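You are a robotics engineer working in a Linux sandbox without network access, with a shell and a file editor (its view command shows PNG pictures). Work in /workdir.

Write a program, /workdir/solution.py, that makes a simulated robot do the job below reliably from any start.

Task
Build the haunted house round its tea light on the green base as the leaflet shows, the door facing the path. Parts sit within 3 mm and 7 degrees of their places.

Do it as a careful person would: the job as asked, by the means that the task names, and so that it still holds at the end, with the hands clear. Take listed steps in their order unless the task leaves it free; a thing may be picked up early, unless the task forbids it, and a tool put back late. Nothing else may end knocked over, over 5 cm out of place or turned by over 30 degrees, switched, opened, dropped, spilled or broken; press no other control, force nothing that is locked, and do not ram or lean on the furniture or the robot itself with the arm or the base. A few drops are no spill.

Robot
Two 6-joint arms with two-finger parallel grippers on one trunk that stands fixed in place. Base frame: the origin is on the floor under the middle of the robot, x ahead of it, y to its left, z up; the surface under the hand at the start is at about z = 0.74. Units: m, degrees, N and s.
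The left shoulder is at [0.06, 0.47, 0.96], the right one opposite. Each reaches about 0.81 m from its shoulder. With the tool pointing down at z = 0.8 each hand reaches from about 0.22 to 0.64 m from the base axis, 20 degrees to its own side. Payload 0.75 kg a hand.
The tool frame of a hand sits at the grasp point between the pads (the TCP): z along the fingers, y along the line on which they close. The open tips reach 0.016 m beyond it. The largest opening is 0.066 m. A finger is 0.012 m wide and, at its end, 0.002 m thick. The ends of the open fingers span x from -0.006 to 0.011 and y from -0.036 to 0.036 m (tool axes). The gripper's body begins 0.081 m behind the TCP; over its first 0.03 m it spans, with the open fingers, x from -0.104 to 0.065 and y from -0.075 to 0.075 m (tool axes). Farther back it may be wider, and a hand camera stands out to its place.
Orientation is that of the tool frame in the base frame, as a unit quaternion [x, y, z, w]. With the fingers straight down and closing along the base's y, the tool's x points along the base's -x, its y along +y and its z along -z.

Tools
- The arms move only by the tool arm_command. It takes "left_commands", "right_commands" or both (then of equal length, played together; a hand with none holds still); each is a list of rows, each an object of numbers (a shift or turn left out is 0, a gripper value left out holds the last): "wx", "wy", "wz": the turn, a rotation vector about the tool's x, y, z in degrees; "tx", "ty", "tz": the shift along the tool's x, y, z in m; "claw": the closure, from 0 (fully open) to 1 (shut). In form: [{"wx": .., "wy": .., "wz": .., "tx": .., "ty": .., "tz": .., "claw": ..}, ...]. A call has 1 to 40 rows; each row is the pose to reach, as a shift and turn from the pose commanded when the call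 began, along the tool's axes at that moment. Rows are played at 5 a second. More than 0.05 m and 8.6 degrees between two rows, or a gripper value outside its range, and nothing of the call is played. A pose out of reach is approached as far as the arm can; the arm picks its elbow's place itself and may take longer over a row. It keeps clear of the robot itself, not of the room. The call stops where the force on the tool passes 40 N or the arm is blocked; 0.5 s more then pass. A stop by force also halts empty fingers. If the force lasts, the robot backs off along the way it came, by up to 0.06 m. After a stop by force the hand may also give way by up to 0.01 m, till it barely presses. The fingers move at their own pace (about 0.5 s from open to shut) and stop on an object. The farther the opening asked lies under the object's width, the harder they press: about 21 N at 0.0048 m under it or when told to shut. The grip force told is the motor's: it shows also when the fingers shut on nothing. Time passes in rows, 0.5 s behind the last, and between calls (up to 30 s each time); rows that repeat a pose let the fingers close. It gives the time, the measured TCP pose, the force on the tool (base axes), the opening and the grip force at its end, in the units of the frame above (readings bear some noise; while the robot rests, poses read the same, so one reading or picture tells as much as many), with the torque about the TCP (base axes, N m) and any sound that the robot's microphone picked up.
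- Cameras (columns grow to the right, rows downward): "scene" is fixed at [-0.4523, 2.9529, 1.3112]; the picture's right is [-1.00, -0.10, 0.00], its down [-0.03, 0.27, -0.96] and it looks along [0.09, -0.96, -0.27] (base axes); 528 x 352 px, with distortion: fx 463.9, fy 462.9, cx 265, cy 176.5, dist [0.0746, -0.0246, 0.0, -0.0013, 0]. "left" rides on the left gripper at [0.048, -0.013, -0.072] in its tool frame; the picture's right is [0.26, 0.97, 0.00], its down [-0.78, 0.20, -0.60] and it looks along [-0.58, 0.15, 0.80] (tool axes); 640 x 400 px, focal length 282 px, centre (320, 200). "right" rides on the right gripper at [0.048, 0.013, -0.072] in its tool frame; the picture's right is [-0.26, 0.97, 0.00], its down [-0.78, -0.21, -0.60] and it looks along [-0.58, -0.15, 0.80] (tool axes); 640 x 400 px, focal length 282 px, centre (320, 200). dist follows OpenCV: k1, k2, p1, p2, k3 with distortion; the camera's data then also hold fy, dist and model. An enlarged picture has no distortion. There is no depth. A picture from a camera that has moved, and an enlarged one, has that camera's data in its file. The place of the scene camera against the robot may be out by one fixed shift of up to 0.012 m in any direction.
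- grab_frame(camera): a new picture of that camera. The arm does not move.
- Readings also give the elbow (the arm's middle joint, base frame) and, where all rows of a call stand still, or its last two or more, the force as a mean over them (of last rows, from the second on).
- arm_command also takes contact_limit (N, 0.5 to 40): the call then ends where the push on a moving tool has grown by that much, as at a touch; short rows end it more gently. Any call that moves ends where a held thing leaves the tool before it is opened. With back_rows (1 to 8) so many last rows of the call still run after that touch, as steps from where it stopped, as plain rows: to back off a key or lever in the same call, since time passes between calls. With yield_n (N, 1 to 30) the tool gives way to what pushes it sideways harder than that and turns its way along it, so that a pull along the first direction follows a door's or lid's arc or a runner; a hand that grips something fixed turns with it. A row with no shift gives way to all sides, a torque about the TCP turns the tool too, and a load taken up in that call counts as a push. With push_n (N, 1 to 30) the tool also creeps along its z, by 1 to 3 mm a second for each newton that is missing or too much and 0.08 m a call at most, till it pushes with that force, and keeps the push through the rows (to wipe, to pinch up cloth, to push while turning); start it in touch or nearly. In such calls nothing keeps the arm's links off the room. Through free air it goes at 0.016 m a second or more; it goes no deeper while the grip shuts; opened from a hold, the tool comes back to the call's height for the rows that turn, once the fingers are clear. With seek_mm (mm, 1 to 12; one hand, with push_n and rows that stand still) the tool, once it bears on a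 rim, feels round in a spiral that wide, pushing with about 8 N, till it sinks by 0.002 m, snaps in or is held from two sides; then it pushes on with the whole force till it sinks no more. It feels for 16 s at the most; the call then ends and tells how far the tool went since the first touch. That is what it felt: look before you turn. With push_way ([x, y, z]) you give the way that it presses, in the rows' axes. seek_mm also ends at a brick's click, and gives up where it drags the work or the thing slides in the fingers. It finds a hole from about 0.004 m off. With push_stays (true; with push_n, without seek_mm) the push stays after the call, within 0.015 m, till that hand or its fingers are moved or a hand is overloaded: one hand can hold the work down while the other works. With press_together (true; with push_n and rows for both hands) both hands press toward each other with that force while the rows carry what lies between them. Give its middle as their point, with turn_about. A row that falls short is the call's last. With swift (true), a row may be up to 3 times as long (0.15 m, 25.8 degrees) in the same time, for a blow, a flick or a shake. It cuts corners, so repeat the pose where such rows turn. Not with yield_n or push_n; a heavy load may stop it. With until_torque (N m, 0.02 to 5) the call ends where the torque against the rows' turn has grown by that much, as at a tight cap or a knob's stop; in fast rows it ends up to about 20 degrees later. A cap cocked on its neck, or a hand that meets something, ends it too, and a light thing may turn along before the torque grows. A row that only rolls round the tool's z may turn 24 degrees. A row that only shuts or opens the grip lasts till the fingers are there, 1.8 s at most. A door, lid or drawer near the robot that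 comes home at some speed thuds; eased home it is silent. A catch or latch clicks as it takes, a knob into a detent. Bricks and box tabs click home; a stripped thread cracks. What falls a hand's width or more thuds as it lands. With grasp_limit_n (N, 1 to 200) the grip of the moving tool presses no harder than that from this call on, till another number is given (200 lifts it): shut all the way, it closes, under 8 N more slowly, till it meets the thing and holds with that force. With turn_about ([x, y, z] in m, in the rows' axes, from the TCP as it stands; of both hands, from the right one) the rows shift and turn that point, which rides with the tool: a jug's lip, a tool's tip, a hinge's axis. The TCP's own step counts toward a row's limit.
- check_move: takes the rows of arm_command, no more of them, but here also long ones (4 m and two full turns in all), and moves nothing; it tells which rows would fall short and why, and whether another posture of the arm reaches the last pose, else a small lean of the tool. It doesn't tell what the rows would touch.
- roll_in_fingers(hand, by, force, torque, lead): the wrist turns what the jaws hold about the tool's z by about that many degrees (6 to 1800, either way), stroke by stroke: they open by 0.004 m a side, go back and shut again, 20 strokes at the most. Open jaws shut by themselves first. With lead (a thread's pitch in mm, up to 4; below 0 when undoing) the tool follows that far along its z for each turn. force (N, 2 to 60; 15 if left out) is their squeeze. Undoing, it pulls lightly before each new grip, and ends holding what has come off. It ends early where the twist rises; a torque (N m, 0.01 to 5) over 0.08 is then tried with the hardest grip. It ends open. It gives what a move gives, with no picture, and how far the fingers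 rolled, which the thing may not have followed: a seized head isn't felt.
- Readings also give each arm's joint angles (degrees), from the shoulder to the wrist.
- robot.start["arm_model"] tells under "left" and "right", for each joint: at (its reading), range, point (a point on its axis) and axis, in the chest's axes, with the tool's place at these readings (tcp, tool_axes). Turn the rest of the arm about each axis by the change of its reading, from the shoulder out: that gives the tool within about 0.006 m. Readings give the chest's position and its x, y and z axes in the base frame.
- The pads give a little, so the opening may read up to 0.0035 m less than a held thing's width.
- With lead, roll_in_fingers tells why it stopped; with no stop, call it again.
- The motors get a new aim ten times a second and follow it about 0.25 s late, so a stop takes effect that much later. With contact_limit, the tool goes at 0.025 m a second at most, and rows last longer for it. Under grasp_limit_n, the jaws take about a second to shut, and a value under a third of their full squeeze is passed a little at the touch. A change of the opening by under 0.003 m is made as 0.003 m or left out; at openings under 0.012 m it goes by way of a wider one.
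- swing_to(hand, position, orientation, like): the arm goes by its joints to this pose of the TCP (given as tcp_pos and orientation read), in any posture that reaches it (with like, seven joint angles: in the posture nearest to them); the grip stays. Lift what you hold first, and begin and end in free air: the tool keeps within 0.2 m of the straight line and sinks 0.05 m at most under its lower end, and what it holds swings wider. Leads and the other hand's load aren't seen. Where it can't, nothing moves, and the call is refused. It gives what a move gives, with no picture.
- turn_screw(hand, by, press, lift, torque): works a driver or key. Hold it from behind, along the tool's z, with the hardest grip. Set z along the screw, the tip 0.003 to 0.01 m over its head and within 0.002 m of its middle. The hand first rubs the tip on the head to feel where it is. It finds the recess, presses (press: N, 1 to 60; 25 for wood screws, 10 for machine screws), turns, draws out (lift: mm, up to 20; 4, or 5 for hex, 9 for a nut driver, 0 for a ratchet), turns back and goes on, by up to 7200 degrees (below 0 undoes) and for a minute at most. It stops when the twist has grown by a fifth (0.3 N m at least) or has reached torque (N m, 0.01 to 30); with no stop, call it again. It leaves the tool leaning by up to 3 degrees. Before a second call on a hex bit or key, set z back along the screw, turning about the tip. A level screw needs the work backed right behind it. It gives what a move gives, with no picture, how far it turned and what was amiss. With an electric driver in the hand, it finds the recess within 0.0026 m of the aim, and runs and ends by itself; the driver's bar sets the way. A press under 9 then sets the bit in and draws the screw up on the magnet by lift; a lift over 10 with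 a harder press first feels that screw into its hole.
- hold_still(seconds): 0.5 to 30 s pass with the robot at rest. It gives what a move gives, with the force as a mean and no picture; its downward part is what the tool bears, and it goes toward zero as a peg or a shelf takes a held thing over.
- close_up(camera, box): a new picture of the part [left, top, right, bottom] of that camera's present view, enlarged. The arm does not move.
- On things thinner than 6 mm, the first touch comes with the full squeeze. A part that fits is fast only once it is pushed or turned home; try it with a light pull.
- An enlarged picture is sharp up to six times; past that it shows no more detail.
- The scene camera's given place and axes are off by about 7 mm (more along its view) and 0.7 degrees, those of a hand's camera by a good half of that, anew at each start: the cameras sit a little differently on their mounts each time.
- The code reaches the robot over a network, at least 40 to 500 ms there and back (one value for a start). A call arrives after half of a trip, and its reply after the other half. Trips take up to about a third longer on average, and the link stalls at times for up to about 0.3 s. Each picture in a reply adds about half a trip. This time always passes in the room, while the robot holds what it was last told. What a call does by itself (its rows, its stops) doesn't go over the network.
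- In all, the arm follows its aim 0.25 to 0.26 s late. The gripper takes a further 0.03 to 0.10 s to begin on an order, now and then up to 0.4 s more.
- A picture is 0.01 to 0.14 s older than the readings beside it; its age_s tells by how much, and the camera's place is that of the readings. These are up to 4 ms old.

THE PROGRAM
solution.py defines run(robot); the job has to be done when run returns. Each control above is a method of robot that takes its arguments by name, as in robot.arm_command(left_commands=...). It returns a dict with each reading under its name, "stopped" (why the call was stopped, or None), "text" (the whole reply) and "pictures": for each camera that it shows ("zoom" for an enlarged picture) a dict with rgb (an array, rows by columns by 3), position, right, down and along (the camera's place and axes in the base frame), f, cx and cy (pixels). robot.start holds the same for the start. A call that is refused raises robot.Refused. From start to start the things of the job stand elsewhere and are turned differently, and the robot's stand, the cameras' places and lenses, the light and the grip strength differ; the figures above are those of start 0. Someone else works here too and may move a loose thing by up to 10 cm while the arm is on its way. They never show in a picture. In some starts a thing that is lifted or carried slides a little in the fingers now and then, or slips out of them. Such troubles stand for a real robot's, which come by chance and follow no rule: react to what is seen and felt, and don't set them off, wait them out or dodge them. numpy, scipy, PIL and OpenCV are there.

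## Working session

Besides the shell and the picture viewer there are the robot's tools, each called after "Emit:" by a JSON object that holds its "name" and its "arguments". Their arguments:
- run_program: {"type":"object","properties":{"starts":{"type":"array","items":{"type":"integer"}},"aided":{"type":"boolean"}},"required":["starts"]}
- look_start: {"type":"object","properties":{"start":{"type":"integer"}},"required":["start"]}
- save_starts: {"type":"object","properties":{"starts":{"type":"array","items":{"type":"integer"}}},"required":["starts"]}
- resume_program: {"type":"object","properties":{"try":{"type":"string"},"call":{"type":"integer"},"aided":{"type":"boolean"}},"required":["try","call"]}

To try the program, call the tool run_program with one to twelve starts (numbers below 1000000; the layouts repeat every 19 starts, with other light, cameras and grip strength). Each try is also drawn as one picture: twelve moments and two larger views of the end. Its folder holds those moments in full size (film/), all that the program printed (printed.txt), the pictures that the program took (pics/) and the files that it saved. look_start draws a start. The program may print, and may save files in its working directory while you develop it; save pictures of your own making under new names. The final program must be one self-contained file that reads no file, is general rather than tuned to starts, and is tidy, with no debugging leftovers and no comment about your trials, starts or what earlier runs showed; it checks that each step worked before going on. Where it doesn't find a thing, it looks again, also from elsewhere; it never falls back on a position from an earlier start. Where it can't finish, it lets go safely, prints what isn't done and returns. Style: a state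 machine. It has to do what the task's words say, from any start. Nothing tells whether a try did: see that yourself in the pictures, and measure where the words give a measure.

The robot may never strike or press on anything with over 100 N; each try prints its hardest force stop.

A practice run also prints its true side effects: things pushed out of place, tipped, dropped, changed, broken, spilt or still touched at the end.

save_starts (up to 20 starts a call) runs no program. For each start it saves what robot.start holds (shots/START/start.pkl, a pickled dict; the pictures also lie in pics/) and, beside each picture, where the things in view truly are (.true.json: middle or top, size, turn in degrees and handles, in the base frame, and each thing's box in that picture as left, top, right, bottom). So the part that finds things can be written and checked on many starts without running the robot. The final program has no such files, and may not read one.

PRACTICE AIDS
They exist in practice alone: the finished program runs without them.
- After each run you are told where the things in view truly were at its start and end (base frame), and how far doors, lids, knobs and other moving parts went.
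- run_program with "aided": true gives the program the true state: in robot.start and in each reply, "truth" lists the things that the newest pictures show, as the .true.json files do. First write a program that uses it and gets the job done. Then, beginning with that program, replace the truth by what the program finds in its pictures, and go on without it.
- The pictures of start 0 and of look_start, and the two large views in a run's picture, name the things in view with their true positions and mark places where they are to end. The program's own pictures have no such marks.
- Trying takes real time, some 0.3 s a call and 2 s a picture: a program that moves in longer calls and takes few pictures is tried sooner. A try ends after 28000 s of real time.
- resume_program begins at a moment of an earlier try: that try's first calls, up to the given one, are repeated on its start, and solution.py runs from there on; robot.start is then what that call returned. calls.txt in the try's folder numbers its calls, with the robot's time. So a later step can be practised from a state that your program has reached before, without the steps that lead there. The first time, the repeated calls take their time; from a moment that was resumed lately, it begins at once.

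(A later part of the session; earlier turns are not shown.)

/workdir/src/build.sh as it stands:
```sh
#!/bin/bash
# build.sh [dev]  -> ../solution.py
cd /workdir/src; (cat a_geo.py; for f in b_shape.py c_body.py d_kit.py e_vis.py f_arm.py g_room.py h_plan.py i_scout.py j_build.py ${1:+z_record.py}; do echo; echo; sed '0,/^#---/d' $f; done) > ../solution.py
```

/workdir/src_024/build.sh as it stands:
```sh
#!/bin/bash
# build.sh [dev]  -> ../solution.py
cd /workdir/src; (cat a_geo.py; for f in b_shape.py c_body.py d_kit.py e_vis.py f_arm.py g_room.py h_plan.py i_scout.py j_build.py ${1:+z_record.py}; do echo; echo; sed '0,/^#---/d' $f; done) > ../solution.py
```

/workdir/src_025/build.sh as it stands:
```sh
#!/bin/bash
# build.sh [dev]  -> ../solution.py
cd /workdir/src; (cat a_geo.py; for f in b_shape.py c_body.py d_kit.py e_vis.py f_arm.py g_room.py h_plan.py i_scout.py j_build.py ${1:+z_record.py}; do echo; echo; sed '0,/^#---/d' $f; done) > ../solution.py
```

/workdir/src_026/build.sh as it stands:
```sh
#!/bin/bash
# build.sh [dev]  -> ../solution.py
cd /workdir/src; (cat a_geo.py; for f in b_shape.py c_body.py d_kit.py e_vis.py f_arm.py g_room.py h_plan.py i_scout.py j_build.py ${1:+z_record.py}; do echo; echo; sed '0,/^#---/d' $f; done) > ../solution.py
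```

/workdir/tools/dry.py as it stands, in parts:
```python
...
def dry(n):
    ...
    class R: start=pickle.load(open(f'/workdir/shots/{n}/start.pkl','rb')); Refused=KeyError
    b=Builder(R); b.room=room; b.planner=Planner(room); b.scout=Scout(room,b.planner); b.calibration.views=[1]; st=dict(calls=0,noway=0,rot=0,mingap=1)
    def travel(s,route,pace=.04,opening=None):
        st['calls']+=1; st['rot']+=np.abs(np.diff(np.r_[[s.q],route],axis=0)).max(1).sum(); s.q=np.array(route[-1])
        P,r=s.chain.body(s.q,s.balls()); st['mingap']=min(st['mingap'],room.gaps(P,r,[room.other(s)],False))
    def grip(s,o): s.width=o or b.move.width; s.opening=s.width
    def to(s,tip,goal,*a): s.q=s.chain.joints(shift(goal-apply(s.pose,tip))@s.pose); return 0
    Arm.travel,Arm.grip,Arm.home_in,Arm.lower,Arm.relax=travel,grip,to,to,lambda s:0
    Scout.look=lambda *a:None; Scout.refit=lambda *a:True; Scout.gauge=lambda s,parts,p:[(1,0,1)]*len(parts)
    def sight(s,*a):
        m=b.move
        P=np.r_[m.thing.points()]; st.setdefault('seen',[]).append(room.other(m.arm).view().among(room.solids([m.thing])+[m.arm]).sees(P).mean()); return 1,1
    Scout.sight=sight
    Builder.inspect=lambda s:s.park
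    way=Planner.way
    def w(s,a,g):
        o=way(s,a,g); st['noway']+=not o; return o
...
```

```bash
cd /workdir; export OMP_NUM_THREADS=1; src/build.sh dev; cd tools; sed -i 's/Scout.refit=lambda \*a:True;/Scout.refit=lambda *a:True; Scout.recheck=lambda *a:True;/' dry.py; timeout 500 python3 dry.py 3 2>&1 | tail -8 | cut -c1-600; sed -n 270,520p ../src/h_plan.py
```

```text
The house is built.
3 calls 138 noway 1 rot 4416 mingap 37 seen [0.8 1.  1.  1.  0.9 0.8 0.8 0.8 0.9 0.8 0.9 0.9 1.  0.8 0.6 0.8] 35s tea :37/48/0.3s post:39/46/0.1s post:38/44/0.1s post:39/46/0.2s post:44/65/0.2s wind:50/110/0.3s wind:47/110/0.2s wind:64/110/0.2s door:54/110/0.1s uppe:74/112/0.4s roof:78/166/0.4s chim:86/190/0.3s chim:75/190/0.3s bat:87/210/0.4s grav:50/104/0.2s tree:56/104/0.5s site [340.  80.]
                house.append(Thing(seat.kind, room.base.pose @ frames[seat.kind]))
            picks = {kind: [self.picks(thing, self.LOOSE, taken)[3].min(1) for thing in room.spare(kind)]
                     for kind in {seat.kind for seat in step}}
            for seat in room.empty(step):
                kind, place = seat.kind, frames[seat.support.kind] @ seat.spot
                part = Thing(kind, room.base.pose @ place)
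                costs = np.array(picks[kind]) + self.tightness(part.pose @ kind.grips, kind.widths + self.LOOSE, built, part)
                best = np.full((len(costs), len(sites)), 3.0)
                for a, arm in enumerate(room.arms):
                    some = costs[:, a].min(0) < 2
                    reach = stretch(arm, sites[:, None] @ (place @ kind.grips[some]), RISES[::2])
                    best = np.minimum(best, (costs[:, a][:, None, some] + reach).min(-1, initial=3))
                total += (best ** 1.5).mean(0)
        return total

    def slides(self):
        """Ways to slide the base, the most promising first: the effort, its poses, and what lies in the way."""
        room, here = self.room, self.room.base.pose
        now = np.r_[here[:2, 3], yaw_of(here)]
        goals = grid(np.arange(0.28, 0.58, 0.02), np.arange(-0.1, 0.2, 0.02), now[2] + np.radians(np.arange(-120, 121, 15)))
        ways = np.linspace(now, np.r_[[now], goals], 12, axis=1)
        ways = frame(rz(ways[..., 2]), ways * [1, 1, 0] + TABLE * UP)
        corners = level(rect(186, 146), 0) * MM
        rim = np.concatenate([np.linspace(a, b, 14, False) for a, b in zip(corners, np.roll(corners, 1, 0))])

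        def gaps(chart):
            gap = room.read(chart, apply(ways, rim)).min(-1)
            return gap[:, -1], gap.min(1) >= np.minimum(0.014, gap[:, 0] - 2 * MM)

        others = [thing for thing in room.solids([room.base]) if thing.parent is None]
        loose = [thing for thing in others if len(thing.kind.grips)]
        gap, free = gaps(room.leeway([thing for thing in others if thing not in loose]))
        ways, gap = ways[free], gap[free]
        blocked = np.array([~gaps(room.distances([thing]))[1] for thing in loose]).reshape(len(loose), len(ways))
        moved = untwist(inv(ways[:, 0]) @ ways[:, -1])
        effort = 2 * norm(moved[:, :3]) + 0.12 * norm(moved[:, 3:])
        effort += 0.3 * (effort > MM) + 0.3 * blocked.sum(0) + 0.3 * strain(gap / 0.035 + 0.01)
        effort += strain(room.read(room.leeway([]), ways[:, -1, :3, 3]) / 0.2 + 0.01)
        cost = effort + self.building_costs(ways[:, -1])
        while cost.min() < np.inf:
            k = cost.argmin()
            yield effort[k], ways[k], [thing for thing, row in zip(loose, blocked) if row[k]]
            apart = untwist(inv(ways[k, -1]) @ ways[:, -1])
            cost[(norm(apart[:, :3]) < 0.035) & (norm(apart[:, 3:]) < 20 * DEG)] = np.inf

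    def slide_move(self, way):
        """The best hold on the base for sliding it through these poses."""
        room, tools = self.room, way[[0, 4, 8, -1], None] @ BASE.grips
        costs = np.array([stretch(arm, tools).max(0) for arm in room.arms]) + BASE.costs
        costs += self.aversion(room.base, tools[0])
        house = [thing for thing in room.stack(room.base) if thing is not room.base]
        for bodies, some in ((room.solids([room.base, *house]), tools), (house, tools[:1])):
            costs += self.tightness(some, BASE.widths + self.TIGHT, bodies, None, costs.min(0) < np.inf).max(0)
        a, g = np.unravel_index(costs.argmin(), costs.shape)
        move = Move(costs[a, g], room.arms[a], room.base, Seat(BASE, None, way[-1]), np.eye(4), BASE.grips[g],
                    BASE.widths[g], self.TIGHT)
        move.way = way
        return move

    def rehearse(self, way, blockers):
        """The moves that clear this way and slide the base along it, and the cost of all from there on."""
        room, moves, cost = self.room, [], 0.0
        with room.supposing():
            for thing in blockers + [room.base] * (not np.allclose(way[0], way[-1])):
                moves.append(self.slide_move(way) if thing is room.base else
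                             self.move_aside(thing, [Thing(BASE, pose) for pose in way]))
                if moves[-1]:
                    thing.settle(moves[-1].seat)
            while all(moves) and room.steps_left():
                seats = room.steps_left()[0]
                move = self.hardest_move(seats)
                cost += min(move.cost, 3) ** 1.5
                (move.thing if move else room.spare(seats[0].kind)[0]).settle(move.seat if move else seats[0])
        return moves, cost + sum(move.cost for move in moves)

    def arrangement(self):
        """The moves that bring the base to the best site for building."""
        best, rehearsed = (np.inf, []), 0
        for effort, way, blockers in itertools.islice(self.slides(), 60):
            moves, cost = self.rehearse(way, blockers)
            best = min(best, (effort + cost, moves), key=lambda pair: pair[0])
            rehearsed += cost < np.inf
            if rehearsed >= np.clip(best[0] - 1.5, 1, 6):
                break
        return best[1]

    # ---- ways

    def way_up(self, arm, posture, gap=SAFE, least=0.0):
        """Postures straight up from this one, at least that far, till the arm is that clear."""
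        heights = np.arange(0, 0.2, 0.01)
        postures = arm.chain.joints(raised(arm.chain.tool(posture), heights))
        postures = postures[:max(np.cumprod(ease(postures) > min(ease(posture), 0) - 0.15).sum(), 1)]
        clearance = self.room.clearance(arm, postures)
        enough = (clearance >= gap) & (heights[:len(postures)] >= least)
        return postures[:1 + (enough.argmax() if enough.any() else (clearance + 0.02 * heights[:len(postures)]).argmax())]

    def is_free(self, arm, corners, needed):
        """Whether the arm stays that clear on its way through these postures."""
        dense = np.concatenate([np.linspace(a, b, int(np.abs(b - a).max() / (2 * DEG)) + 2)
                                for a, b in zip(corners, corners[1:])])
        return all(self.room.clearance(arm, some).min() >= needed for some in (dense[::5], dense))

    def outlets(self, arm, posture, needed):
        """The posture, and those over it or nearer to the shoulder that are freely reached from it."""
        tool = arm.chain.tool(posture)
        inward = unit((SHOULDER[arm.side] - tool[:3, 3]) * [1, 1, 0])
        shifted = arm.chain.joints(shift(grid((0.03, 0.07, 0.13), (0, 0.05, 0.12)) @ [UP, inward]) @ tool)
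        lifted = posture + np.outer([-8, -16, -24], [0, DEG, 0, 0, 0, 0])
        return [posture] + [q for q in np.r_[shifted, lifted]
                            if ease(q) > min(ease(posture), 0.1) - 0.1 and self.is_free(arm, [posture, q], needed)]

    def route(self, arm, start, goal):
        """The postures through which a free way leads from start to goal, if there is one."""
        needed = min(SAFE, self.room.clearance(arm, np.array([start, goal])).min()) - 4 * MM
        if self.is_free(arm, [start, goal], needed):
            return [goal]
        routes = [[a, b] for a in self.outlets(arm, start, needed) for b in self.outlets(arm, goal, needed)]
        for k in self.chance.integers(len(routes), size=120):
            via = np.mean(routes[k], 0) + np.radians(self.chance.normal([0, -15, 10, 0, 0, 0], [20, 15, 25, 30, 25, 30]))
            routes += [[routes[k][0], via, routes[k][1]]] * bool(ease(via) > 0.1)
        routes.sort(key=lambda vias: norm(np.diff([start, *vias, goal], axis=0) * [2, 2, 1.5, 1, 1, 0.5]).sum())
        return next((vias + [goal] for vias in routes if self.is_free(arm, vias, needed)), None)

    def low_route(self, arm, start, goal):
        """A route on which a part that slips from the hand falls as little as can be, and onto open table."""
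        room, held, step = self.room, arm.load, 0.022
        first, last = apply(arm.chain.tool(np.array([start, goal])) @ held.place, held.shape.middle[None])[:, 0]
        count = int(max(norm(last - first) / step, np.abs(goal - start).max() / (10 * DEG))) + 2
        line = arm.chain.tool(np.linspace(start, goal, count))
        line[:, :3, 3] += np.linspace(first, last, count) * [1, 1, 0] - apply(line @ held.place, held.shape.middle[None])[:, 0]
        levels = np.arange(TABLE + 0.03, max(first[2], last[2], TABLE + 0.1) + 0.06, step) / step
        nodes = np.r_[[(0, 0, first[2] / step), (count - 1, 0, last[2] / step)], grid(range(count), range(-6, 7), levels)]
        tools = shift(step * nodes[:, 1:] @ [unit(np.cross(UP, last - first)), UP]) @ line[nodes[:, 0].astype(int)]
        postures = arm.chain.joints(tools)
        needed = min(SAFE, room.clearance(arm, postures[:2]).min()) - 4 * MM
        free = ease(postures) > min(*ease(postures[:2]), 0.15) - 0.05
        free[free] = room.clearance(arm, postures[free]) > needed
        nodes, postures, corners = nodes[free], postures[free], apply(tools[free] @ held.place, held.shape.corners)
        at = corners.mean(1)
        harm = (corners[..., 2].min(1) - TABLE + 0.01) * (5 - 4 * np.minimum(room.read(room.leeway([]), at) / 0.12, 1)
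                                                          + 1.5 * (room.read(room.distances(room.solids([held])), at) < 0.03))
        a, b = cKDTree(nodes).query_pairs(1.8, output_type='ndarray').T
        length = norm(at[a] - at[b]) + 0.1 * np.abs(postures[a] - postures[b]).max(1) ** 2 + MM
        _, towards = dijkstra(csr_matrix((length * (harm[a] + harm[b]), (a, b)), (len(nodes),) * 2), False, 1, True)
        path = [0]
        while towards[path[-1]] >= 0:
            path.append(towards[path[-1]])
        route = postures[path]
        route[1:-1] = (route[:-2] + route[1:-1] + route[2:]) / 3
        return path[-1] == 1 and self.is_free(arm, route, needed - 8 * MM) and list(route[1:])

    def way(self, arm, goal):
        """The legs, each with its pace, up out of a tight place, over to the goal and down into it."""
        up, down = self.way_up(arm, arm.q), self.way_up(arm, goal)[::-1]
        other = [self.room.other(arm)]
        near, far = (self.room.gaps(*arm.chain.body(q, arm.balls()), other, False).min() for q in (up[:1], np.r_[up, down]))
        if far > min(near, 0.01) - 4 * MM:
            route = arm.load and self.low_route(arm, up[-1], down[0]) or self.route(arm, up[-1], down[0])
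            return route and [(up[1:], 0.015), (route, 0.022 if arm.load else 0.04), (down[1:], 0.015)]
        return None

    def follow(self, arm, way):
        if not way:
            raise Trouble(f'the {arm.side} arm finds no free way')
        for postures, pace in way:
            if len(postures):
                arm.travel(postures, pace)

    def rise(self, arm, least=0.0):
        self.follow(arm, [(self.way_up(arm, arm.q, SAFE, least)[1:], 0.015)])

    def withdraw(self, arm):
        """Takes the open hand up and away; from under a thing it first draws back along its fingers."""
        balls = hand_balls(arm.opening)
        points = apply(raised(arm.pose, np.arange(1, 12) * 5 * MM), balls[:, :3])
        if lean_of(arm.pose @ frame(DOWN)) > 45 * DEG and self.room.gaps(points, balls[:, 3], self.room.solids(), False).min() < 0:
            arm.glide(backed(arm.pose, 0.04))
        self.rise(arm, 0.02)

    def go(self, arm, goal):
        """Takes the arm to a posture; if it must, the other arm makes room first."""
        if np.abs(goal - arm.q).max() > 0.5 * DEG:
            way, other = self.way(arm, goal), self.room.other(arm)
            if not way:
                self.follow(other, self.way(other, aside(other)))
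            self.follow(arm, way or self.way(arm, goal))

    # ---- lookouts

    def lookout(self, arm, points, distances, without=(), worker=None, used=()):
        """How well these points can be seen at best, and the posture for it. It shuns the eye
        points `used` and the other arm's postures `worker`, the last of which may block the view."""
        room, other, middle = self.room, self.room.other(arm), points.mean(0)
        postures = np.r_[[arm.q], arm.chain.lookouts(middle, distances, (25, 38, 52, 68))]
        effort = 0.1 * np.abs(postures - arm.q).max(1) + 0.1 * (np.arange(len(postures)) > 0)
        tried = np.unique(np.r_[np.argsort(effort)[:80], self.chance.permutation(len(postures))[:240]])
        clear = room.clearance(arm, postures[tried]) > np.where(tried > 0, SAFE + 0.01, SAFE - 0.01)
        blocker = other.shape, other.pose
        if worker is not None:
            theirs, their_radii = other.chain.body(worker, hand_balls(WIDEST)[:20])
            mine, my_radii = arm.chain.body(postures[tried], hand_balls(WIDEST)[[0, 5, 10, 12, 15, 16, 17, 20, 21]])
            apart = cdist(mine.reshape(-1, 3), theirs.reshape(-1, 3)) - np.tile(their_radii, len(worker))
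            clear &= (apart.min(1).reshape(len(tried), -1) - my_radii).min(1) > 0.11
            blocker = other.shape_at(worker[-1]), other.chain.tool(worker[-1])
        best = -np.inf, None
        for k in sorted(tried[clear], key=lambda k: effort[k]):
            view = arm.view(postures[k])
            bonus = -effort[k] - 2 * max(norm(view.eye - middle) - distances[1], 0)
            bonus -= sum(max(1 - norm(view.eye - eye) / 0.18, 0) for eye in used)
            if 1 + bonus > best[0]:
                view = view.among(room.solids(without))
                view.blockers.append(blocker)
                best = max(best, (view.sees(points).mean() + bonus, postures[k]), key=lambda pair: pair[0])
        return best

    def watch(self, move, used=()):
        """Takes the idle arm out of the other's way, to where it sees the seat."""
        arm, idle = move.arm, self.room.other(move.arm)
        if not move.seat:
            return self.go(idle, aside(idle))
        ends = arm.chain.joints(raised(np.array([move.pick, move.seat.pose @ move.grip]), np.array([[0.1], [0.02]])))
        worker = np.r_[np.linspace(*ends[0], 6), ends[1]]
        points = Thing(move.thing.kind, raised(move.seat.pose, move.seat.entry)).points(24)
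        points[::2] += 0.03 * UP
        _, posture = self.lookout(idle, points, (0.3, 0.38, 0.46), [move.thing], worker, used)
        return self.go(idle, aside(idle) if posture is None else posture)

    def hover(self, move):
        """The posture over a pick from which the hand's own camera sees the thing best."""
        arm, points = move.arm, move.thing.points()
        starts = arm.chain.joints(move.pick @ shift(np.outer([0, -0.025, -0.05], UP)))
        postures = [self.way_up(arm, q, least=0.02)[-1] for k, q in enumerate(starts) if k == 0 or ease(q) > 0]
        return max(postures, key=lambda q: round(arm.view(q).sees(points).mean(), 1))


def overviews(arm):
    """Postures high over the table's near edge from which an arm sees its half of the table."""
    eyes = np.array([(0.16, 0.4, 0.42), (0.32, 0.5, 0.42), (0.42, 0.42, 0.39), (0.26, 0.2, 0.36), (0.18, 0.12, 0.42)])
    aims = np.array([(0.42, 0.36, 0), (0.32, 0.43, 0), (0.5, 0.08, 0), (0.68, 0.1, 0.05), (0.42, 0.04, 0)])
    return arm.chain.looking(*(points * [1, OUTWARD[arm.side], 1] + TABLE * UP for points in (eyes, aims)))


def aside(arm):
    """A posture in which an arm is out of the other's way."""
    return overviews(arm)[0]
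```

```bash
cd /workdir; cp -r src src_027; src/build.sh dev; grep -n "^_DROPS" solution.py
```

```text
2623:_DROPS = 0
```

Emit:
{"name": "run_program", "arguments": {"starts": [100,101,102,103,104,105,106,107,108,109,110,111]}}

```text
start 100: the program ran to its end; ended at 1214 s after 751 calls; force stops 0; side effects: none; picture: runs/027_start100/film.png
truly, at the start (base frame, m): graveyard base middle [0.406, -0.031, 0.749], turned -6.0 degrees; battery tea light middle [0.672, 0.31, 0.758], turned 13.0 degrees; window wall middle [0.456, 0.173, 0.776], turned -93.0 degrees; window wall middle [0.424, 0.175, 0.776], turned -93.0 degrees; window wall middle [0.392, 0.176, 0.776], turned -93.0 degrees; door wall middle [0.36, 0.178, 0.776], turned -93.0 degrees; grooved corner post middle [0.484, -0.175, 0.782], turned -76.0 degrees; grooved corner post middle [0.495, -0.218, 0.782], turned -76.0 degrees; grooved corner post middle [0.505, -0.261, 0.782], turned -76.0 degrees; grooved corner post middle [0.516, -0.303, 0.782], turned -76.0 degrees; upper storey middle [0.586, 0.188, 0.768], turned -36.0 degrees; slate roof middle [0.359, 0.316, 0.758], turned -51.0 degrees; chimney middle [0.596, -0.147, 0.756], turned -165.0 degrees; chimney middle [0.642, -0.278, 0.756], turned -92.0 degrees; roof bat middle [0.454, -0.292, 0.775], turned -76.0 degrees; gravestone middle [0.374, -0.214, 0.766], turned -76.0 degrees
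truly, at the end (base frame, m): graveyard base middle [0.38, -0.037, 0.749], turned -6.0 degrees; battery tea light middle [0.382, -0.018, 0.772], turned -85.0 degrees; window wall middle [0.347, -0.013, 0.786], turned 84.0 degrees; window wall middle [0.418, -0.021, 0.786], turned 84.0 degrees; door wall middle [0.379, -0.053, 0.786], turned -6.0 degrees; grooved corner post middle [0.422, 0.015, 0.782], turned 84.0 degrees; grooved corner post middle [0.415, -0.057, 0.782], turned -6.0 degrees; grooved corner post middle [0.35, 0.023, 0.782], turned -5.0 degrees; grooved corner post middle [0.343, -0.049, 0.782], turned -6.0 degrees; upper storey middle [0.383, -0.018, 0.842], turned -6.0 degrees; slate roof middle [0.383, -0.018, 0.882], turned 174.0 degrees; chimney middle [0.357, -0.015, 0.906], turned -95.0 degrees; chimney middle [0.409, -0.021, 0.906], turned -6.0 degrees; roof bat middle [0.382, -0.018, 0.921], turned 175.0 degrees; gravestone middle [0.437, -0.093, 0.766], turned -6.0 degrees; dead tree middle [0.309, -0.08, 0.778], turned -5.0 degrees
Setback: stopped in row 6 (right hand): the held thing left the tool; the commanded pose is now the measured one
Setback: the bat does not sit well
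Setback: the gravestone did not go in
Setback: the gravestone did not go in
Setback: the gravestone has turned in the hand
The house is built.

start 101: the program ran to its end; ended at 1094 s after 598 calls; force stops 0; side effects: none; picture: runs/027_start101/film.png
truly, at the start (base frame, m): graveyard base middle [0.397, 0.054, 0.749], turned 106.0 degrees; battery tea light middle [0.288, 0.225, 0.758], turned -159.0 degrees; window wall middle [0.486, 0.264, 0.776], turned -92.0 degrees; window wall middle [0.454, 0.265, 0.776], turned -92.0 degrees; window wall middle [0.422, 0.266, 0.776], turned -92.0 degrees; door wall middle [0.39, 0.267, 0.776], turned -92.0 degrees; grooved corner post middle [0.436, -0.15, 0.782], turned -99.0 degrees; grooved corner post middle [0.43, -0.193, 0.782], turned -99.0 degrees; grooved corner post middle [0.423, -0.237, 0.782], turned -99.0 degrees; grooved corner post middle [0.416, -0.28, 0.782], turned -99.0 degrees; upper storey middle [0.637, 0.224, 0.768], turned -113.0 degrees; slate roof middle [0.508, 0.394, 0.758], turned 171.0 degrees; chimney middle [0.548, -0.055, 0.756], turned -142.0 degrees; chimney middle [0.513, -0.368, 0.756], turned -125.0 degrees; roof bat middle [0.363, -0.246, 0.775], turned -99.0 degrees; gravestone middle [0.32, -0.143, 0.766], turned -99.0 degrees
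truly, at the end (base frame, m): graveyard base middle [0.377, -0.001, 0.749], turned 2.0 degrees; window wall middle [0.34, 0.018, 0.786], turned 92.0 degrees; door wall middle [0.378, -0.017, 0.786], turned 3.0 degrees; grooved corner post middle [0.342, -0.018, 0.782], turned 2.0 degrees; grooved corner post middle [0.414, -0.015, 0.782], turned 3.0 degrees; grooved corner post middle [0.339, 0.054, 0.782], turned 93.0 degrees; upper storey middle [0.377, 0.02, 0.842], turned -178.0 degrees; slate roof middle [0.377, 0.02, 0.882], turned 3.0 degrees; chimney middle [0.351, 0.019, 0.906], turned -87.0 degrees; roof bat middle [0.377, 0.02, 0.921], turned 3.0 degrees; gravestone middle [0.441, -0.048, 0.766], turned 2.0 degrees; dead tree middle [0.313, -0.053, 0.778], turned 2.0 degrees; earring box middle [0.337, -0.475, 0.748], turned -84.0 degrees; post holder middle [0.369, -0.208, 0.747], turned -99.0 degrees; candle tin middle [0.442, -0.475, 0.748], turned -100.0 degrees; wall holder middle [0.438, 0.265, 0.747], turned -92.0 degrees
The house is built.

start 102: the program ran to its end; ended at 1024 s after 612 calls; force stops 0; side effects: none; picture: runs/027_start102/film.png
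truly, at the start (base frame, m): graveyard base middle [0.386, 0.136, 0.749], turned -92.0 degrees; battery tea light middle [0.312, 0.451, 0.758], turned -95.0 degrees; window wall middle [0.408, 0.36, 0.776], turned -87.0 degrees; window wall middle [0.376, 0.358, 0.776], turned -87.0 degrees; window wall middle [0.344, 0.356, 0.776], turned -87.0 degrees; door wall middle [0.312, 0.355, 0.776], turned -87.0 degrees; grooved corner post middle [0.548, -0.037, 0.782], turned -107.0 degrees; upper storey middle [0.526, 0.332, 0.768], turned -113.0 degrees; slate roof middle [0.435, 0.452, 0.758], turned 177.0 degrees; roof bat middle [0.462, -0.122, 0.775], turned -107.0 degrees; gravestone middle [0.433, -0.014, 0.766], turned -107.0 degrees; wall holder middle [0.36, 0.357, 0.747], turned -87.0 degrees; mailer leaflet middle [0.771, -0.66, 0.873], turned -90.0 degrees; post holder middle [0.473, -0.083, 0.747], turned -107.0 degrees
truly, at the end (base frame, m): graveyard base middle [0.362, 0.139, 0.749], turned -107.0 degrees; window wall middle [0.392, 0.168, 0.786], turned -17.0 degrees; window wall middle [0.372, 0.099, 0.786], turned 164.0 degrees; grooved corner post middle [0.357, 0.178, 0.782], turned 163.0 degrees; grooved corner post middle [0.337, 0.109, 0.782], turned -107.0 degrees; grooved corner post middle [0.426, 0.158, 0.782], turned -17.0 degrees; grooved corner post middle [0.406, 0.088, 0.782], turned -17.0 degrees; upper storey middle [0.382, 0.133, 0.842], turned 74.0 degrees; slate roof middle [0.382, 0.134, 0.882], turned 74.0 degrees; chimney middle [0.375, 0.109, 0.906], turned -106.0 degrees; chimney middle [0.39, 0.158, 0.906], turned 74.0 degrees; roof bat middle [0.382, 0.134, 0.921], turned -106.0 degrees; gravestone middle [0.297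, 0.094, 0.766], turned -107.0 degrees; dead tree middle [0.334, 0.217, 0.778], turned -106.0 degrees; earring box middle [0.337, -0.375, 0.748], turned -84.0 degrees; wall holder middle [0.363, 0.357, 0.747], turned -87.0 degrees
Setback: the base was not gripped well
The house is built.

start 103: the program ran to its end; ended at 1191 s after 649 calls; force stops 0; side effects: none; picture: runs/027_start103/film.png
truly, at the start (base frame, m): graveyard base middle [0.403, 0.122, 0.749], turned -169.0 degrees; battery tea light middle [0.348, 0.376, 0.758], turned -141.0 degrees; window wall middle [0.368, 0.275, 0.776], turned -96.0 degrees; window wall middle [0.337, 0.279, 0.776], turned -96.0 degrees; window wall middle [0.305, 0.283, 0.776], turned -96.0 degrees; door wall middle [0.273, 0.286, 0.776], turned -96.0 degrees; grooved corner post middle [0.453, -0.043, 0.782], turned -82.0 degrees; grooved corner post middle [0.459, -0.086, 0.782], turned -82.0 degrees; grooved corner post middle [0.466, -0.13, 0.782], turned -82.0 degrees; grooved corner post middle [0.472, -0.173, 0.782], turned -82.0 degrees; upper storey middle [0.496, 0.297, 0.768], turned -158.0 degrees; slate roof middle [0.539, 0.428, 0.758], turned 101.0 degrees; chimney middle [0.247, -0.264, 0.756], turned -70.0 degrees; roof bat middle [0.411, -0.156, 0.775], turned -82.0 degrees; gravestone middle [0.34, -0.07, 0.766], turned -82.0 degrees; dead tree middle [0.399, -0.071, 0.778], turned -82.0 degrees
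truly, at the end (base frame, m): graveyard base middle [0.361, 0.099, 0.749], turned -140.0 degrees; window wall middle [0.401, 0.108, 0.786], turned -50.0 degrees; window wall middle [0.346, 0.061, 0.786], turned 130.0 degrees; grooved corner post middle [0.378, 0.135, 0.782], turned -140.0 degrees; grooved corner post middle [0.425, 0.08, 0.782], turned -140.0 degrees; grooved corner post middle [0.37, 0.033, 0.782], turned -50.0 degrees; grooved corner post middle [0.323, 0.088, 0.782], turned -50.0 degrees; upper storey middle [0.375, 0.084, 0.842], turned 40.0 degrees; slate roof middle [0.375, 0.085, 0.882], turned -140.0 degrees; chimney middle [0.355, 0.069, 0.906], turned 131.0 degrees; chimney middle [0.394, 0.101, 0.906], turned 130.0 degrees; roof bat middle [0.375, 0.085, 0.921], turned -140.0 degrees; gravestone middle [0.282, 0.097, 0.766], turned -139.0 degrees; dead tree middle [0.379, 0.181, 0.778], turned -141.0 degrees; earring box middle [0.287, -0.425, 0.748], turned -84.0 degrees; wall holder middle [0.321, 0.28, 0.747], turned -96.0 degrees
Setback: the gravestone did not go in
Setback: the gravestone did not go in
The house is built.

start 104: the program ran to its end; ended at 690 s after 373 calls; force stops 0; side effects: none; picture: runs/027_start104/film.png
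truly, at the start (base frame, m): graveyard base middle [0.306, 0.062, 0.749], turned -9.0 degrees; window wall middle [0.393, 0.256, 0.776], turned -73.0 degrees; window wall middle [0.362, 0.247, 0.776], turned -73.0 degrees; window wall middle [0.332, 0.238, 0.776], turned -73.0 degrees; door wall middle [0.301, 0.228, 0.776], turned -73.0 degrees; grooved corner post middle [0.348, -0.129, 0.782], turned -74.0 degrees; grooved corner post middle [0.36, -0.171, 0.782], turned -74.0 degrees; grooved corner post middle [0.372, -0.213, 0.782], turned -74.0 degrees; grooved corner post middle [0.384, -0.256, 0.782], turned -74.0 degrees; upper storey middle [0.536, 0.28, 0.768], turned -168.0 degrees; slate roof middle [0.476, 0.389, 0.758], turned 2.0 degrees; chimney middle [0.445, 0.025, 0.756], turned -144.0 degrees; roof bat middle [0.322, -0.247, 0.775], turned -74.0 degrees; gravestone middle [0.239, -0.172, 0.766], turned -74.0 degrees; dead tree middle [0.298, -0.165, 0.778], turned -74.0 degrees; post holder middle [0.31, -0.208, 0.747], turned -74.0 degrees
truly, at the end (base frame, m): graveyard base middle [0.319, 0.0, 0.749], turned -8.0 degrees; battery tea light middle [0.322, 0.02, 0.772], turned -72.0 degrees; window wall middle [0.393, 0.256, 0.776], turned -73.0 degrees; window wall middle [0.362, 0.247, 0.776], turned -73.0 degrees; window wall middle [0.332, 0.238, 0.776], turned -73.0 degrees; door wall middle [0.301, 0.228, 0.776], turned -73.0 degrees; grooved corner post middle [0.469, -0.33, 0.778], turned -180.0 degrees; grooved corner post middle [0.36, -0.171, 0.782], turned -74.0 degrees; grooved corner post middle [0.372, -0.214, 0.782], turned -74.0 degrees; grooved corner post middle [0.384, -0.256, 0.782], turned -74.0 degrees; upper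 storey middle [0.536, 0.28, 0.768], turned -168.0 degrees; slate roof middle [0.476, 0.389, 0.758], turned 2.0 degrees; chimney middle [0.445, 0.025, 0.756], turned -144.0 degrees; chimney middle [0.461, -0.238, 0.756], turned 14.0 degrees; roof bat middle [0.321, -0.247, 0.775], turned -74.0 degrees; gravestone middle [0.239, -0.172, 0.766], turned -74.0 degrees
Setback: the post did not go in
Setback: the post did not go in
Setback: the post did not go in
Setback: the post did not go in
Setback: the post did not go in
Setback: the post did not go in
Setback: the post did not go in
Setback: the post did not go in
Setback: the post did not go in
Setback: the post did not go in
Setback: the post did not go in
Setback: the post did not go in
Setback: the post did not go in
Setback: the post did not go in
Setback: the post did not go in
Setback: the post did not go in
Setback: the post did not go in
Not done: post, post, post, post, window wall, window wall, window wall, door wall, upper storey, roof, chimney, chimney, bat, tree, gravestone.

start 105: the program ran to its end; ended at 1184 s after 638 calls; force stops 0; side effects: none; picture: runs/027_start105/film.png
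truly, at the start (base frame, m): graveyard base middle [0.485, 0.119, 0.749], turned -170.0 degrees; battery tea light middle [0.394, 0.399, 0.758], turned -132.0 degrees; window wall middle [0.426, 0.307, 0.776], turned -82.0 degrees; window wall middle [0.394, 0.303, 0.776], turned -82.0 degrees; window wall middle [0.363, 0.298, 0.776], turned -82.0 degrees; door wall middle [0.331, 0.294, 0.776], turned -82.0 degrees; grooved corner post middle [0.607, -0.041, 0.782], turned -75.0 degrees; grooved corner post middle [0.618, -0.083, 0.782], turned -75.0 degrees; grooved corner post middle [0.63, -0.126, 0.782], turned -75.0 degrees; grooved corner post middle [0.641, -0.169, 0.782], turned -75.0 degrees; upper storey middle [0.579, 0.301, 0.768], turned -119.0 degrees; slate roof middle [0.659, 0.436, 0.758], turned -40.0 degrees; chimney middle [0.412, -0.049, 0.756], turned -84.0 degrees; chimney middle [0.428, -0.276, 0.756], turned 39.0 degrees; roof bat middle [0.578, -0.158, 0.775], turned -75.0 degrees; gravestone middle [0.498, -0.081, 0.766], turned -75.0 degrees
truly, at the end (base frame, m): graveyard base middle [0.362, 0.08, 0.749], turned -97.0 degrees; window wall middle [0.418, 0.075, 0.786], turned -96.0 degrees; window wall middle [0.386, 0.114, 0.786], turned -7.0 degrees; window wall middle [0.378, 0.042, 0.786], turned -6.0 degrees; door wall middle [0.346, 0.082, 0.786], turned -96.0 degrees; grooved corner post middle [0.413, 0.038, 0.782], turned -97.0 degrees; grooved corner post middle [0.421, 0.11, 0.782], turned -6.0 degrees; grooved corner post middle [0.342, 0.046, 0.782], turned -7.0 degrees; grooved corner post middle [0.35, 0.118, 0.782], turned -7.0 degrees; upper storey middle [0.383, 0.079, 0.842], turned 83.0 degrees; slate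 roof middle [0.383, 0.079, 0.882], turned -97.0 degrees; chimney middle [0.381, 0.054, 0.906], turned -7.0 degrees; chimney middle [0.387, 0.105, 0.906], turned 173.0 degrees; roof bat middle [0.383, 0.079, 0.921], turned -97.0 degrees; gravestone middle [0.305, 0.025, 0.766], turned -97.0 degrees; dead tree middle [0.32, 0.153, 0.778], turned -96.0 degrees
Setback: the arm fell short
Setback: the chimney did not go in
The house is built.

start 106: the program ran to its end; ended at 1106 s after 647 calls; force stops 0; side effects: none; picture: runs/027_start106/film.png
truly, at the start (base frame, m): graveyard base middle [0.377, 0.04, 0.749], turned -90.0 degrees; battery tea light middle [0.449, 0.398, 0.758], turned -94.0 degrees; window wall middle [0.312, 0.236, 0.776], turned -119.0 degrees; window wall middle [0.284, 0.251, 0.776], turned -119.0 degrees; window wall middle [0.256, 0.267, 0.776], turned -119.0 degrees; door wall middle [0.228, 0.282, 0.776], turned -119.0 degrees; grooved corner post middle [0.337, -0.113, 0.782], turned -98.0 degrees; grooved corner post middle [0.331, -0.157, 0.782], turned -98.0 degrees; grooved corner post middle [0.325, -0.2, 0.782], turned -98.0 degrees; grooved corner post middle [0.319, -0.244, 0.782], turned -98.0 degrees; upper storey middle [0.48, 0.237, 0.768], turned 166.0 degrees; slate roof middle [0.291, 0.39, 0.758], turned -139.0 degrees; chimney middle [0.393, -0.124, 0.756], turned -15.0 degrees; chimney middle [0.385, -0.301, 0.756], turned -76.0 degrees; roof bat middle [0.265, -0.21, 0.775], turned -98.0 degrees; dead tree middle [0.277, -0.126, 0.778], turned -98.0 degrees
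truly, at the end (base frame, m): graveyard base middle [0.378, 0.041, 0.749], turned -90.0 degrees; window wall middle [0.398, 0.005, 0.786], turned -180.0 degrees; window wall middle [0.398, 0.077, 0.786], turned 180.0 degrees; door wall middle [0.361, 0.04, 0.786], turned 91.0 degrees; grooved corner post middle [0.434, 0.077, 0.782], turned -180.0 degrees; grooved corner post middle [0.434, 0.005, 0.782], turned 0.0 degrees; grooved corner post middle [0.361, 0.077, 0.782], turned 0.0 degrees; grooved corner post middle [0.362, 0.004, 0.782], turned 91.0 degrees; upper storey middle [0.398, 0.041, 0.842], turned -89.0 degrees; slate roof middle [0.399, 0.041, 0.882], turned -89.0 degrees; chimney middle [0.398, 0.067, 0.906], turned -89.0 degrees; chimney middle [0.399, 0.016, 0.906], turned 91.0 degrees; roof bat middle [0.399, 0.042, 0.921], turned -89.0 degrees; gravestone middle [0.328, -0.021, 0.766], turned -90.0 degrees; dead tree middle [0.328, 0.107, 0.778], turned -90.0 degrees; earring box middle [0.287, -0.475, 0.748], turned -84.0 degrees
Setback: the post did not go in
Setback: the post did not go in
The house is built.

start 107: the program ran to its end; ended at 936 s after 597 calls; force stops 0; side effects: none; picture: runs/027_start107/film.png
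truly, at the start (base frame, m): graveyard base middle [0.456, -0.005, 0.749], turned 2.0 degrees; battery tea light middle [0.251, -0.027, 0.758], turned -9.0 degrees; window wall middle [0.408, 0.213, 0.776], turned -89.0 degrees; window wall middle [0.376, 0.212, 0.776], turned -89.0 degrees; window wall middle [0.344, 0.212, 0.776], turned -89.0 degrees; door wall middle [0.312, 0.211, 0.776], turned -89.0 degrees; grooved corner post middle [0.415, -0.208, 0.782], turned -90.0 degrees; grooved corner post middle [0.415, -0.252, 0.782], turned -90.0 degrees; grooved corner post middle [0.415, -0.296, 0.782], turned -90.0 degrees; grooved corner post middle [0.416, -0.34, 0.782], turned -90.0 degrees; upper storey middle [0.503, 0.16, 0.768], turned 98.0 degrees; slate roof middle [0.556, 0.312, 0.758], turned 43.0 degrees; chimney middle [0.511, -0.143, 0.756], turned -91.0 degrees; roof bat middle [0.357, -0.315, 0.775], turned -90.0 degrees; gravestone middle [0.299, -0.22, 0.766], turned -90.0 degrees; dead tree middle [0.357, -0.229, 0.778], turned -90.0 degrees
truly, at the end (base frame, m): graveyard base middle [0.387, -0.038, 0.749], turned -13.0 degrees; window wall middle [0.357, -0.012, 0.786], turned 78.0 degrees; door wall middle [0.385, -0.054, 0.786], turned 167.0 degrees; grooved corner post middle [0.364, 0.024, 0.782], turned 167.0 degrees; grooved corner post middle [0.349, -0.046, 0.782], turned -12.0 degrees; grooved corner post middle [0.419, -0.062, 0.782], turned -13.0 degrees; upper storey middle [0.392, -0.019, 0.842], turned 167.0 degrees; slate roof middle [0.393, -0.019, 0.882], turned -12.0 degrees; chimney middle [0.418, -0.024, 0.906], turned -105.0 degrees; roof bat middle [0.393, -0.019, 0.921], turned -12.0 degrees; gravestone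 middle [0.437, -0.1, 0.766], turned -13.0 degrees; dead tree middle [0.312, -0.073, 0.778], turned -12.0 degrees; earring box middle [0.287, -0.525, 0.748], turned -84.0 degrees; post holder middle [0.358, -0.273, 0.747], turned -90.0 degrees; candle tin middle [0.392, -0.525, 0.748], turned -100.0 degrees; wall holder middle [0.359, 0.213, 0.747], turned -89.0 degrees
The house is built.

start 108: the program ran to its end; ended at 1148 s after 646 calls; force stops 0; side effects: none; picture: runs/027_start108/film.png
truly, at the start (base frame, m): graveyard base middle [0.395, 0.171, 0.749], turned -17.0 degrees; battery tea light middle [0.346, 0.525, 0.758], turned -79.0 degrees; window wall middle [0.365, 0.395, 0.776], turned -64.0 degrees; window wall middle [0.337, 0.381, 0.776], turned -64.0 degrees; window wall middle [0.308, 0.367, 0.776], turned -64.0 degrees; door wall middle [0.279, 0.353, 0.776], turned -64.0 degrees; grooved corner post middle [0.495, -0.011, 0.782], turned -94.0 degrees; grooved corner post middle [0.492, -0.055, 0.782], turned -94.0 degrees; grooved corner post middle [0.489, -0.099, 0.782], turned -94.0 degrees; grooved corner post middle [0.486, -0.143, 0.782], turned -94.0 degrees; upper storey middle [0.505, 0.361, 0.768], turned -80.0 degrees; slate roof middle [0.475, 0.507, 0.758], turned 69.0 degrees; chimney middle [0.55, -0.176, 0.756], turned -33.0 degrees; chimney middle [0.305, -0.108, 0.756], turned 155.0 degrees; roof bat middle [0.43, -0.113, 0.775], turned -94.0 degrees; gravestone middle [0.378, -0.015, 0.766], turned -94.0 degrees
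truly, at the end (base frame, m): graveyard base middle [0.338, 0.144, 0.749], turned -92.0 degrees; window wall middle [0.359, 0.18, 0.786], turned -2.0 degrees; window wall middle [0.357, 0.107, 0.786], turned -2.0 degrees; window wall middle [0.394, 0.142, 0.786], turned -92.0 degrees; grooved corner post middle [0.395, 0.179, 0.782], turned 178.0 degrees; grooved corner post middle [0.393, 0.106, 0.782], turned -1.0 degrees; grooved corner post middle [0.321, 0.108, 0.782], turned -91.0 degrees; grooved corner post middle [0.323, 0.181, 0.782], turned -1.0 degrees; upper storey middle [0.358, 0.144, 0.842], turned 89.0 degrees; slate roof middle [0.359, 0.144, 0.882], turned -91.0 degrees; chimney middle [0.358, 0.118, 0.906], turned 89.0 degrees; chimney middle [0.359, 0.17, 0.906], turned 179.0 degrees; roof bat middle [0.359, 0.144, 0.921], turned -91.0 degrees; gravestone middle [0.286, 0.084, 0.766], turned -92.0 degrees; dead tree middle [0.289, 0.212, 0.778], turned -92.0 degrees; wall holder middle [0.325, 0.373, 0.747], turned -63.0 degrees
Setback: the post did not go in
Setback: the bat did not go in
The house is built.

start 109: the program ran to its end; ended at 1309 s after 693 calls; force stops 0; side effects: none; picture: runs/027_start109/film.png
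truly, at the start (base frame, m): graveyard base middle [0.537, -0.011, 0.749], turned -177.0 degrees; battery tea light middle [0.281, 0.37, 0.758], turned -71.0 degrees; window wall middle [0.476, 0.257, 0.776], turned -80.0 degrees; window wall middle [0.444, 0.251, 0.776], turned -80.0 degrees; window wall middle [0.413, 0.246, 0.776], turned -80.0 degrees; door wall middle [0.381, 0.24, 0.776], turned -80.0 degrees; grooved corner post middle [0.38, -0.093, 0.782], turned -99.0 degrees; grooved corner post middle [0.373, -0.136, 0.782], turned -99.0 degrees; grooved corner post middle [0.366, -0.179, 0.782], turned -99.0 degrees; grooved corner post middle [0.359, -0.223, 0.782], turned -99.0 degrees; upper storey middle [0.573, 0.193, 0.768], turned 82.0 degrees; slate roof middle [0.374, 0.098, 0.758], turned 3.0 degrees; chimney middle [0.361, 0.012, 0.756], turned -113.0 degrees; chimney middle [0.398, -0.001, 0.756], turned 1.0 degrees; roof bat middle [0.306, -0.188, 0.775], turned -99.0 degrees; gravestone middle [0.264, -0.085, 0.766], turned -99.0 degrees
truly, at the end (base frame, m): graveyard base middle [0.387, 0.062, 0.749], turned -104.0 degrees; battery tea light middle [0.406, 0.058, 0.772], turned 128.0 degrees; window wall middle [0.416, 0.092, 0.786], turned -14.0 degrees; window wall middle [0.398, 0.022, 0.786], turned -14.0 degrees; door wall middle [0.372, 0.067, 0.786], turned -104.0 degrees; grooved corner post middle [0.451, 0.084, 0.782], turned -104.0 degrees; grooved corner post middle [0.433, 0.014, 0.782], turned 76.0 degrees; grooved corner post middle [0.381, 0.101, 0.782], turned 166.0 degrees; grooved corner post middle [0.363, 0.031, 0.782], turned -104.0 degrees; upper storey middle [0.408, 0.058, 0.842], turned 76.0 degrees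; slate roof middle [0.408, 0.058, 0.882], turned 76.0 degrees; chimney middle [0.415, 0.084, 0.906], turned 166.0 degrees; chimney middle [0.402, 0.033, 0.906], turned -103.0 degrees; roof bat middle [0.409, 0.058, 0.921], turned -104.0 degrees; gravestone middle [0.324, 0.014, 0.766], turned -104.0 degrees; dead tree middle [0.355, 0.139, 0.778], turned -104.0 degrees
Setback: the post did not go in
The house is built.

start 110: the program ran to its end; ended at 982 s after 599 calls; force stops 0; side effects: none; picture: runs/027_start110/film.png
truly, at the start (base frame, m): graveyard base middle [0.392, 0.081, 0.749], turned -175.0 degrees; battery tea light middle [0.359, 0.414, 0.758], turned -58.0 degrees; window wall middle [0.397, 0.275, 0.776], turned -78.0 degrees; window wall middle [0.366, 0.269, 0.776], turned -78.0 degrees; window wall middle [0.335, 0.262, 0.776], turned -78.0 degrees; door wall middle [0.303, 0.256, 0.776], turned -78.0 degrees; grooved corner post middle [0.38, -0.086, 0.782], turned -86.0 degrees; grooved corner post middle [0.383, -0.13, 0.782], turned -86.0 degrees; grooved corner post middle [0.387, -0.174, 0.782], turned -86.0 degrees; grooved corner post middle [0.39, -0.218, 0.782], turned -86.0 degrees; upper storey middle [0.574, 0.215, 0.768], turned 14.0 degrees; slate roof middle [0.562, 0.366, 0.758], turned 69.0 degrees; chimney middle [0.469, -0.09, 0.756], turned 2.0 degrees; chimney middle [0.324, -0.351, 0.756], turned -10.0 degrees; roof bat middle [0.33, -0.197, 0.775], turned -86.0 degrees; gravestone middle [0.265, -0.106, 0.766], turned -86.0 degrees
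truly, at the end (base frame, m): graveyard base middle [0.365, 0.061, 0.749], turned -161.0 degrees; window wall middle [0.384, 0.008, 0.786], turned -161.0 degrees; window wall middle [0.406, 0.053, 0.786], turned 108.0 degrees; window wall middle [0.338, 0.03, 0.786], turned -71.0 degrees; grooved corner post middle [0.394, 0.088, 0.782], turned 19.0 degrees; grooved corner post middle [0.35, -0.004, 0.782], turned -161.0 degrees; grooved corner post middle [0.418, 0.02, 0.782], turned -71.0 degrees; grooved corner post middle [0.326, 0.065, 0.782], turned 19.0 degrees; upper storey middle [0.373, 0.043, 0.842], turned 19.0 degrees; slate roof middle [0.373, 0.043, 0.882], turned 19.0 degrees; chimney middle [0.398, 0.051, 0.906], turned 19.0 degrees; chimney middle [0.349, 0.035, 0.906], turned 109.0 degrees; roof bat middle [0.373, 0.043, 0.921], turned -161.0 degrees; gravestone middle [0.29, 0.089, 0.766], turned -161.0 degrees; dead tree middle [0.412, 0.13, 0.778], turned -162.0 degrees; earring box middle [0.337, -0.475, 0.748], turned -84.0 degrees
Setback: the chimney did not go in
The house is built.

start 111: the program ran to its end; ended at 972 s after 531 calls; force stops 0; side effects: none; picture: runs/027_start111/film.png
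truly, at the start (base frame, m): graveyard base middle [0.472, 0.153, 0.749], turned 104.0 degrees; battery tea light middle [0.379, 0.493, 0.758], turned -127.0 degrees; window wall middle [0.389, 0.335, 0.776], turned -86.0 degrees; window wall middle [0.357, 0.333, 0.776], turned -86.0 degrees; window wall middle [0.325, 0.331, 0.776], turned -86.0 degrees; door wall middle [0.293, 0.328, 0.776], turned -86.0 degrees; grooved corner post middle [0.481, -0.002, 0.782], turned -83.0 degrees; grooved corner post middle [0.486, -0.046, 0.782], turned -83.0 degrees; grooved corner post middle [0.492, -0.089, 0.782], turned -83.0 degrees; grooved corner post middle [0.498, -0.133, 0.782], turned -83.0 degrees; upper storey middle [0.63, 0.402, 0.768], turned 143.0 degrees; slate roof middle [0.473, 0.33, 0.758], turned -92.0 degrees; chimney middle [0.375, -0.217, 0.756], turned 37.0 degrees; chimney middle [0.607, 0.0, 0.756], turned -93.0 degrees; roof bat middle [0.437, -0.114, 0.775], turned -83.0 degrees; gravestone middle [0.367, -0.027, 0.766], turned -83.0 degrees
truly, at the end (base frame, m): graveyard base middle [0.348, 0.135, 0.749], turned 60.0 degrees; window wall middle [0.312, 0.114, 0.786], turned 150.0 degrees; grooved corner post middle [0.38, 0.158, 0.782], turned -120.0 degrees; grooved corner post middle [0.281, 0.132, 0.782], turned -30.0 degrees; grooved corner post middle [0.343, 0.096, 0.782], turned -30.0 degrees; upper storey middle [0.331, 0.145, 0.842], turned -120.0 degrees; slate roof middle [0.337, 0.154, 0.884], turned -120.0 degrees; chimney middle [0.351, 0.178, 0.905], turned 150.0 degrees; chimney middle [0.547, 0.014, 0.747], turned -163.0 degrees; roof bat middle [0.434, -0.111, 0.775], turned -82.0 degrees; dead tree middle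 [0.422, -0.027, 0.778], turned -82.0 degrees
Setback: the chimney did not go in
Setback: there is no place for the chimney
Setback: there is no place for the chimney
Setback: there is no place for the chimney
Setback: there is no place for the chimney
Setback: there is no place for the chimney
Setback: the arm fell short
Setback: there is no place for the chimney
Setback: there is no place for the chimney
Setback: there is no place for the chimney
Setback: there is no place for the chimney
Setback: there is no place for the chimney
Setback: there is no place for the chimney
Setback: there is no place for the chimney
Setback: there is no place for the chimney
Setback: there is no place for the chimney
Setback: there is no place for the chimney
Setback: there is no place for the chimney
Setback: there is no place for the chimney
Setback: there is no place for the chimney
Setback: there is no place for the chimney
solution.py:2601: RuntimeWarning: invalid value encountered in multiply
  _wrap(Arm, 'lower', lambda s, out, m, tip, goal, e: _note(f'   lower e{e * 1000:.0f} left {out * 1000:.1f} n{len(_STEPS)} ' + ' '.join(f'{_v(p - goal - e * UP)}{f:.1f}' for p, f in _STEPS)), lambda *a: _STEPS.clear())
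Not done: chimney, bat, tree, gravestone.
```

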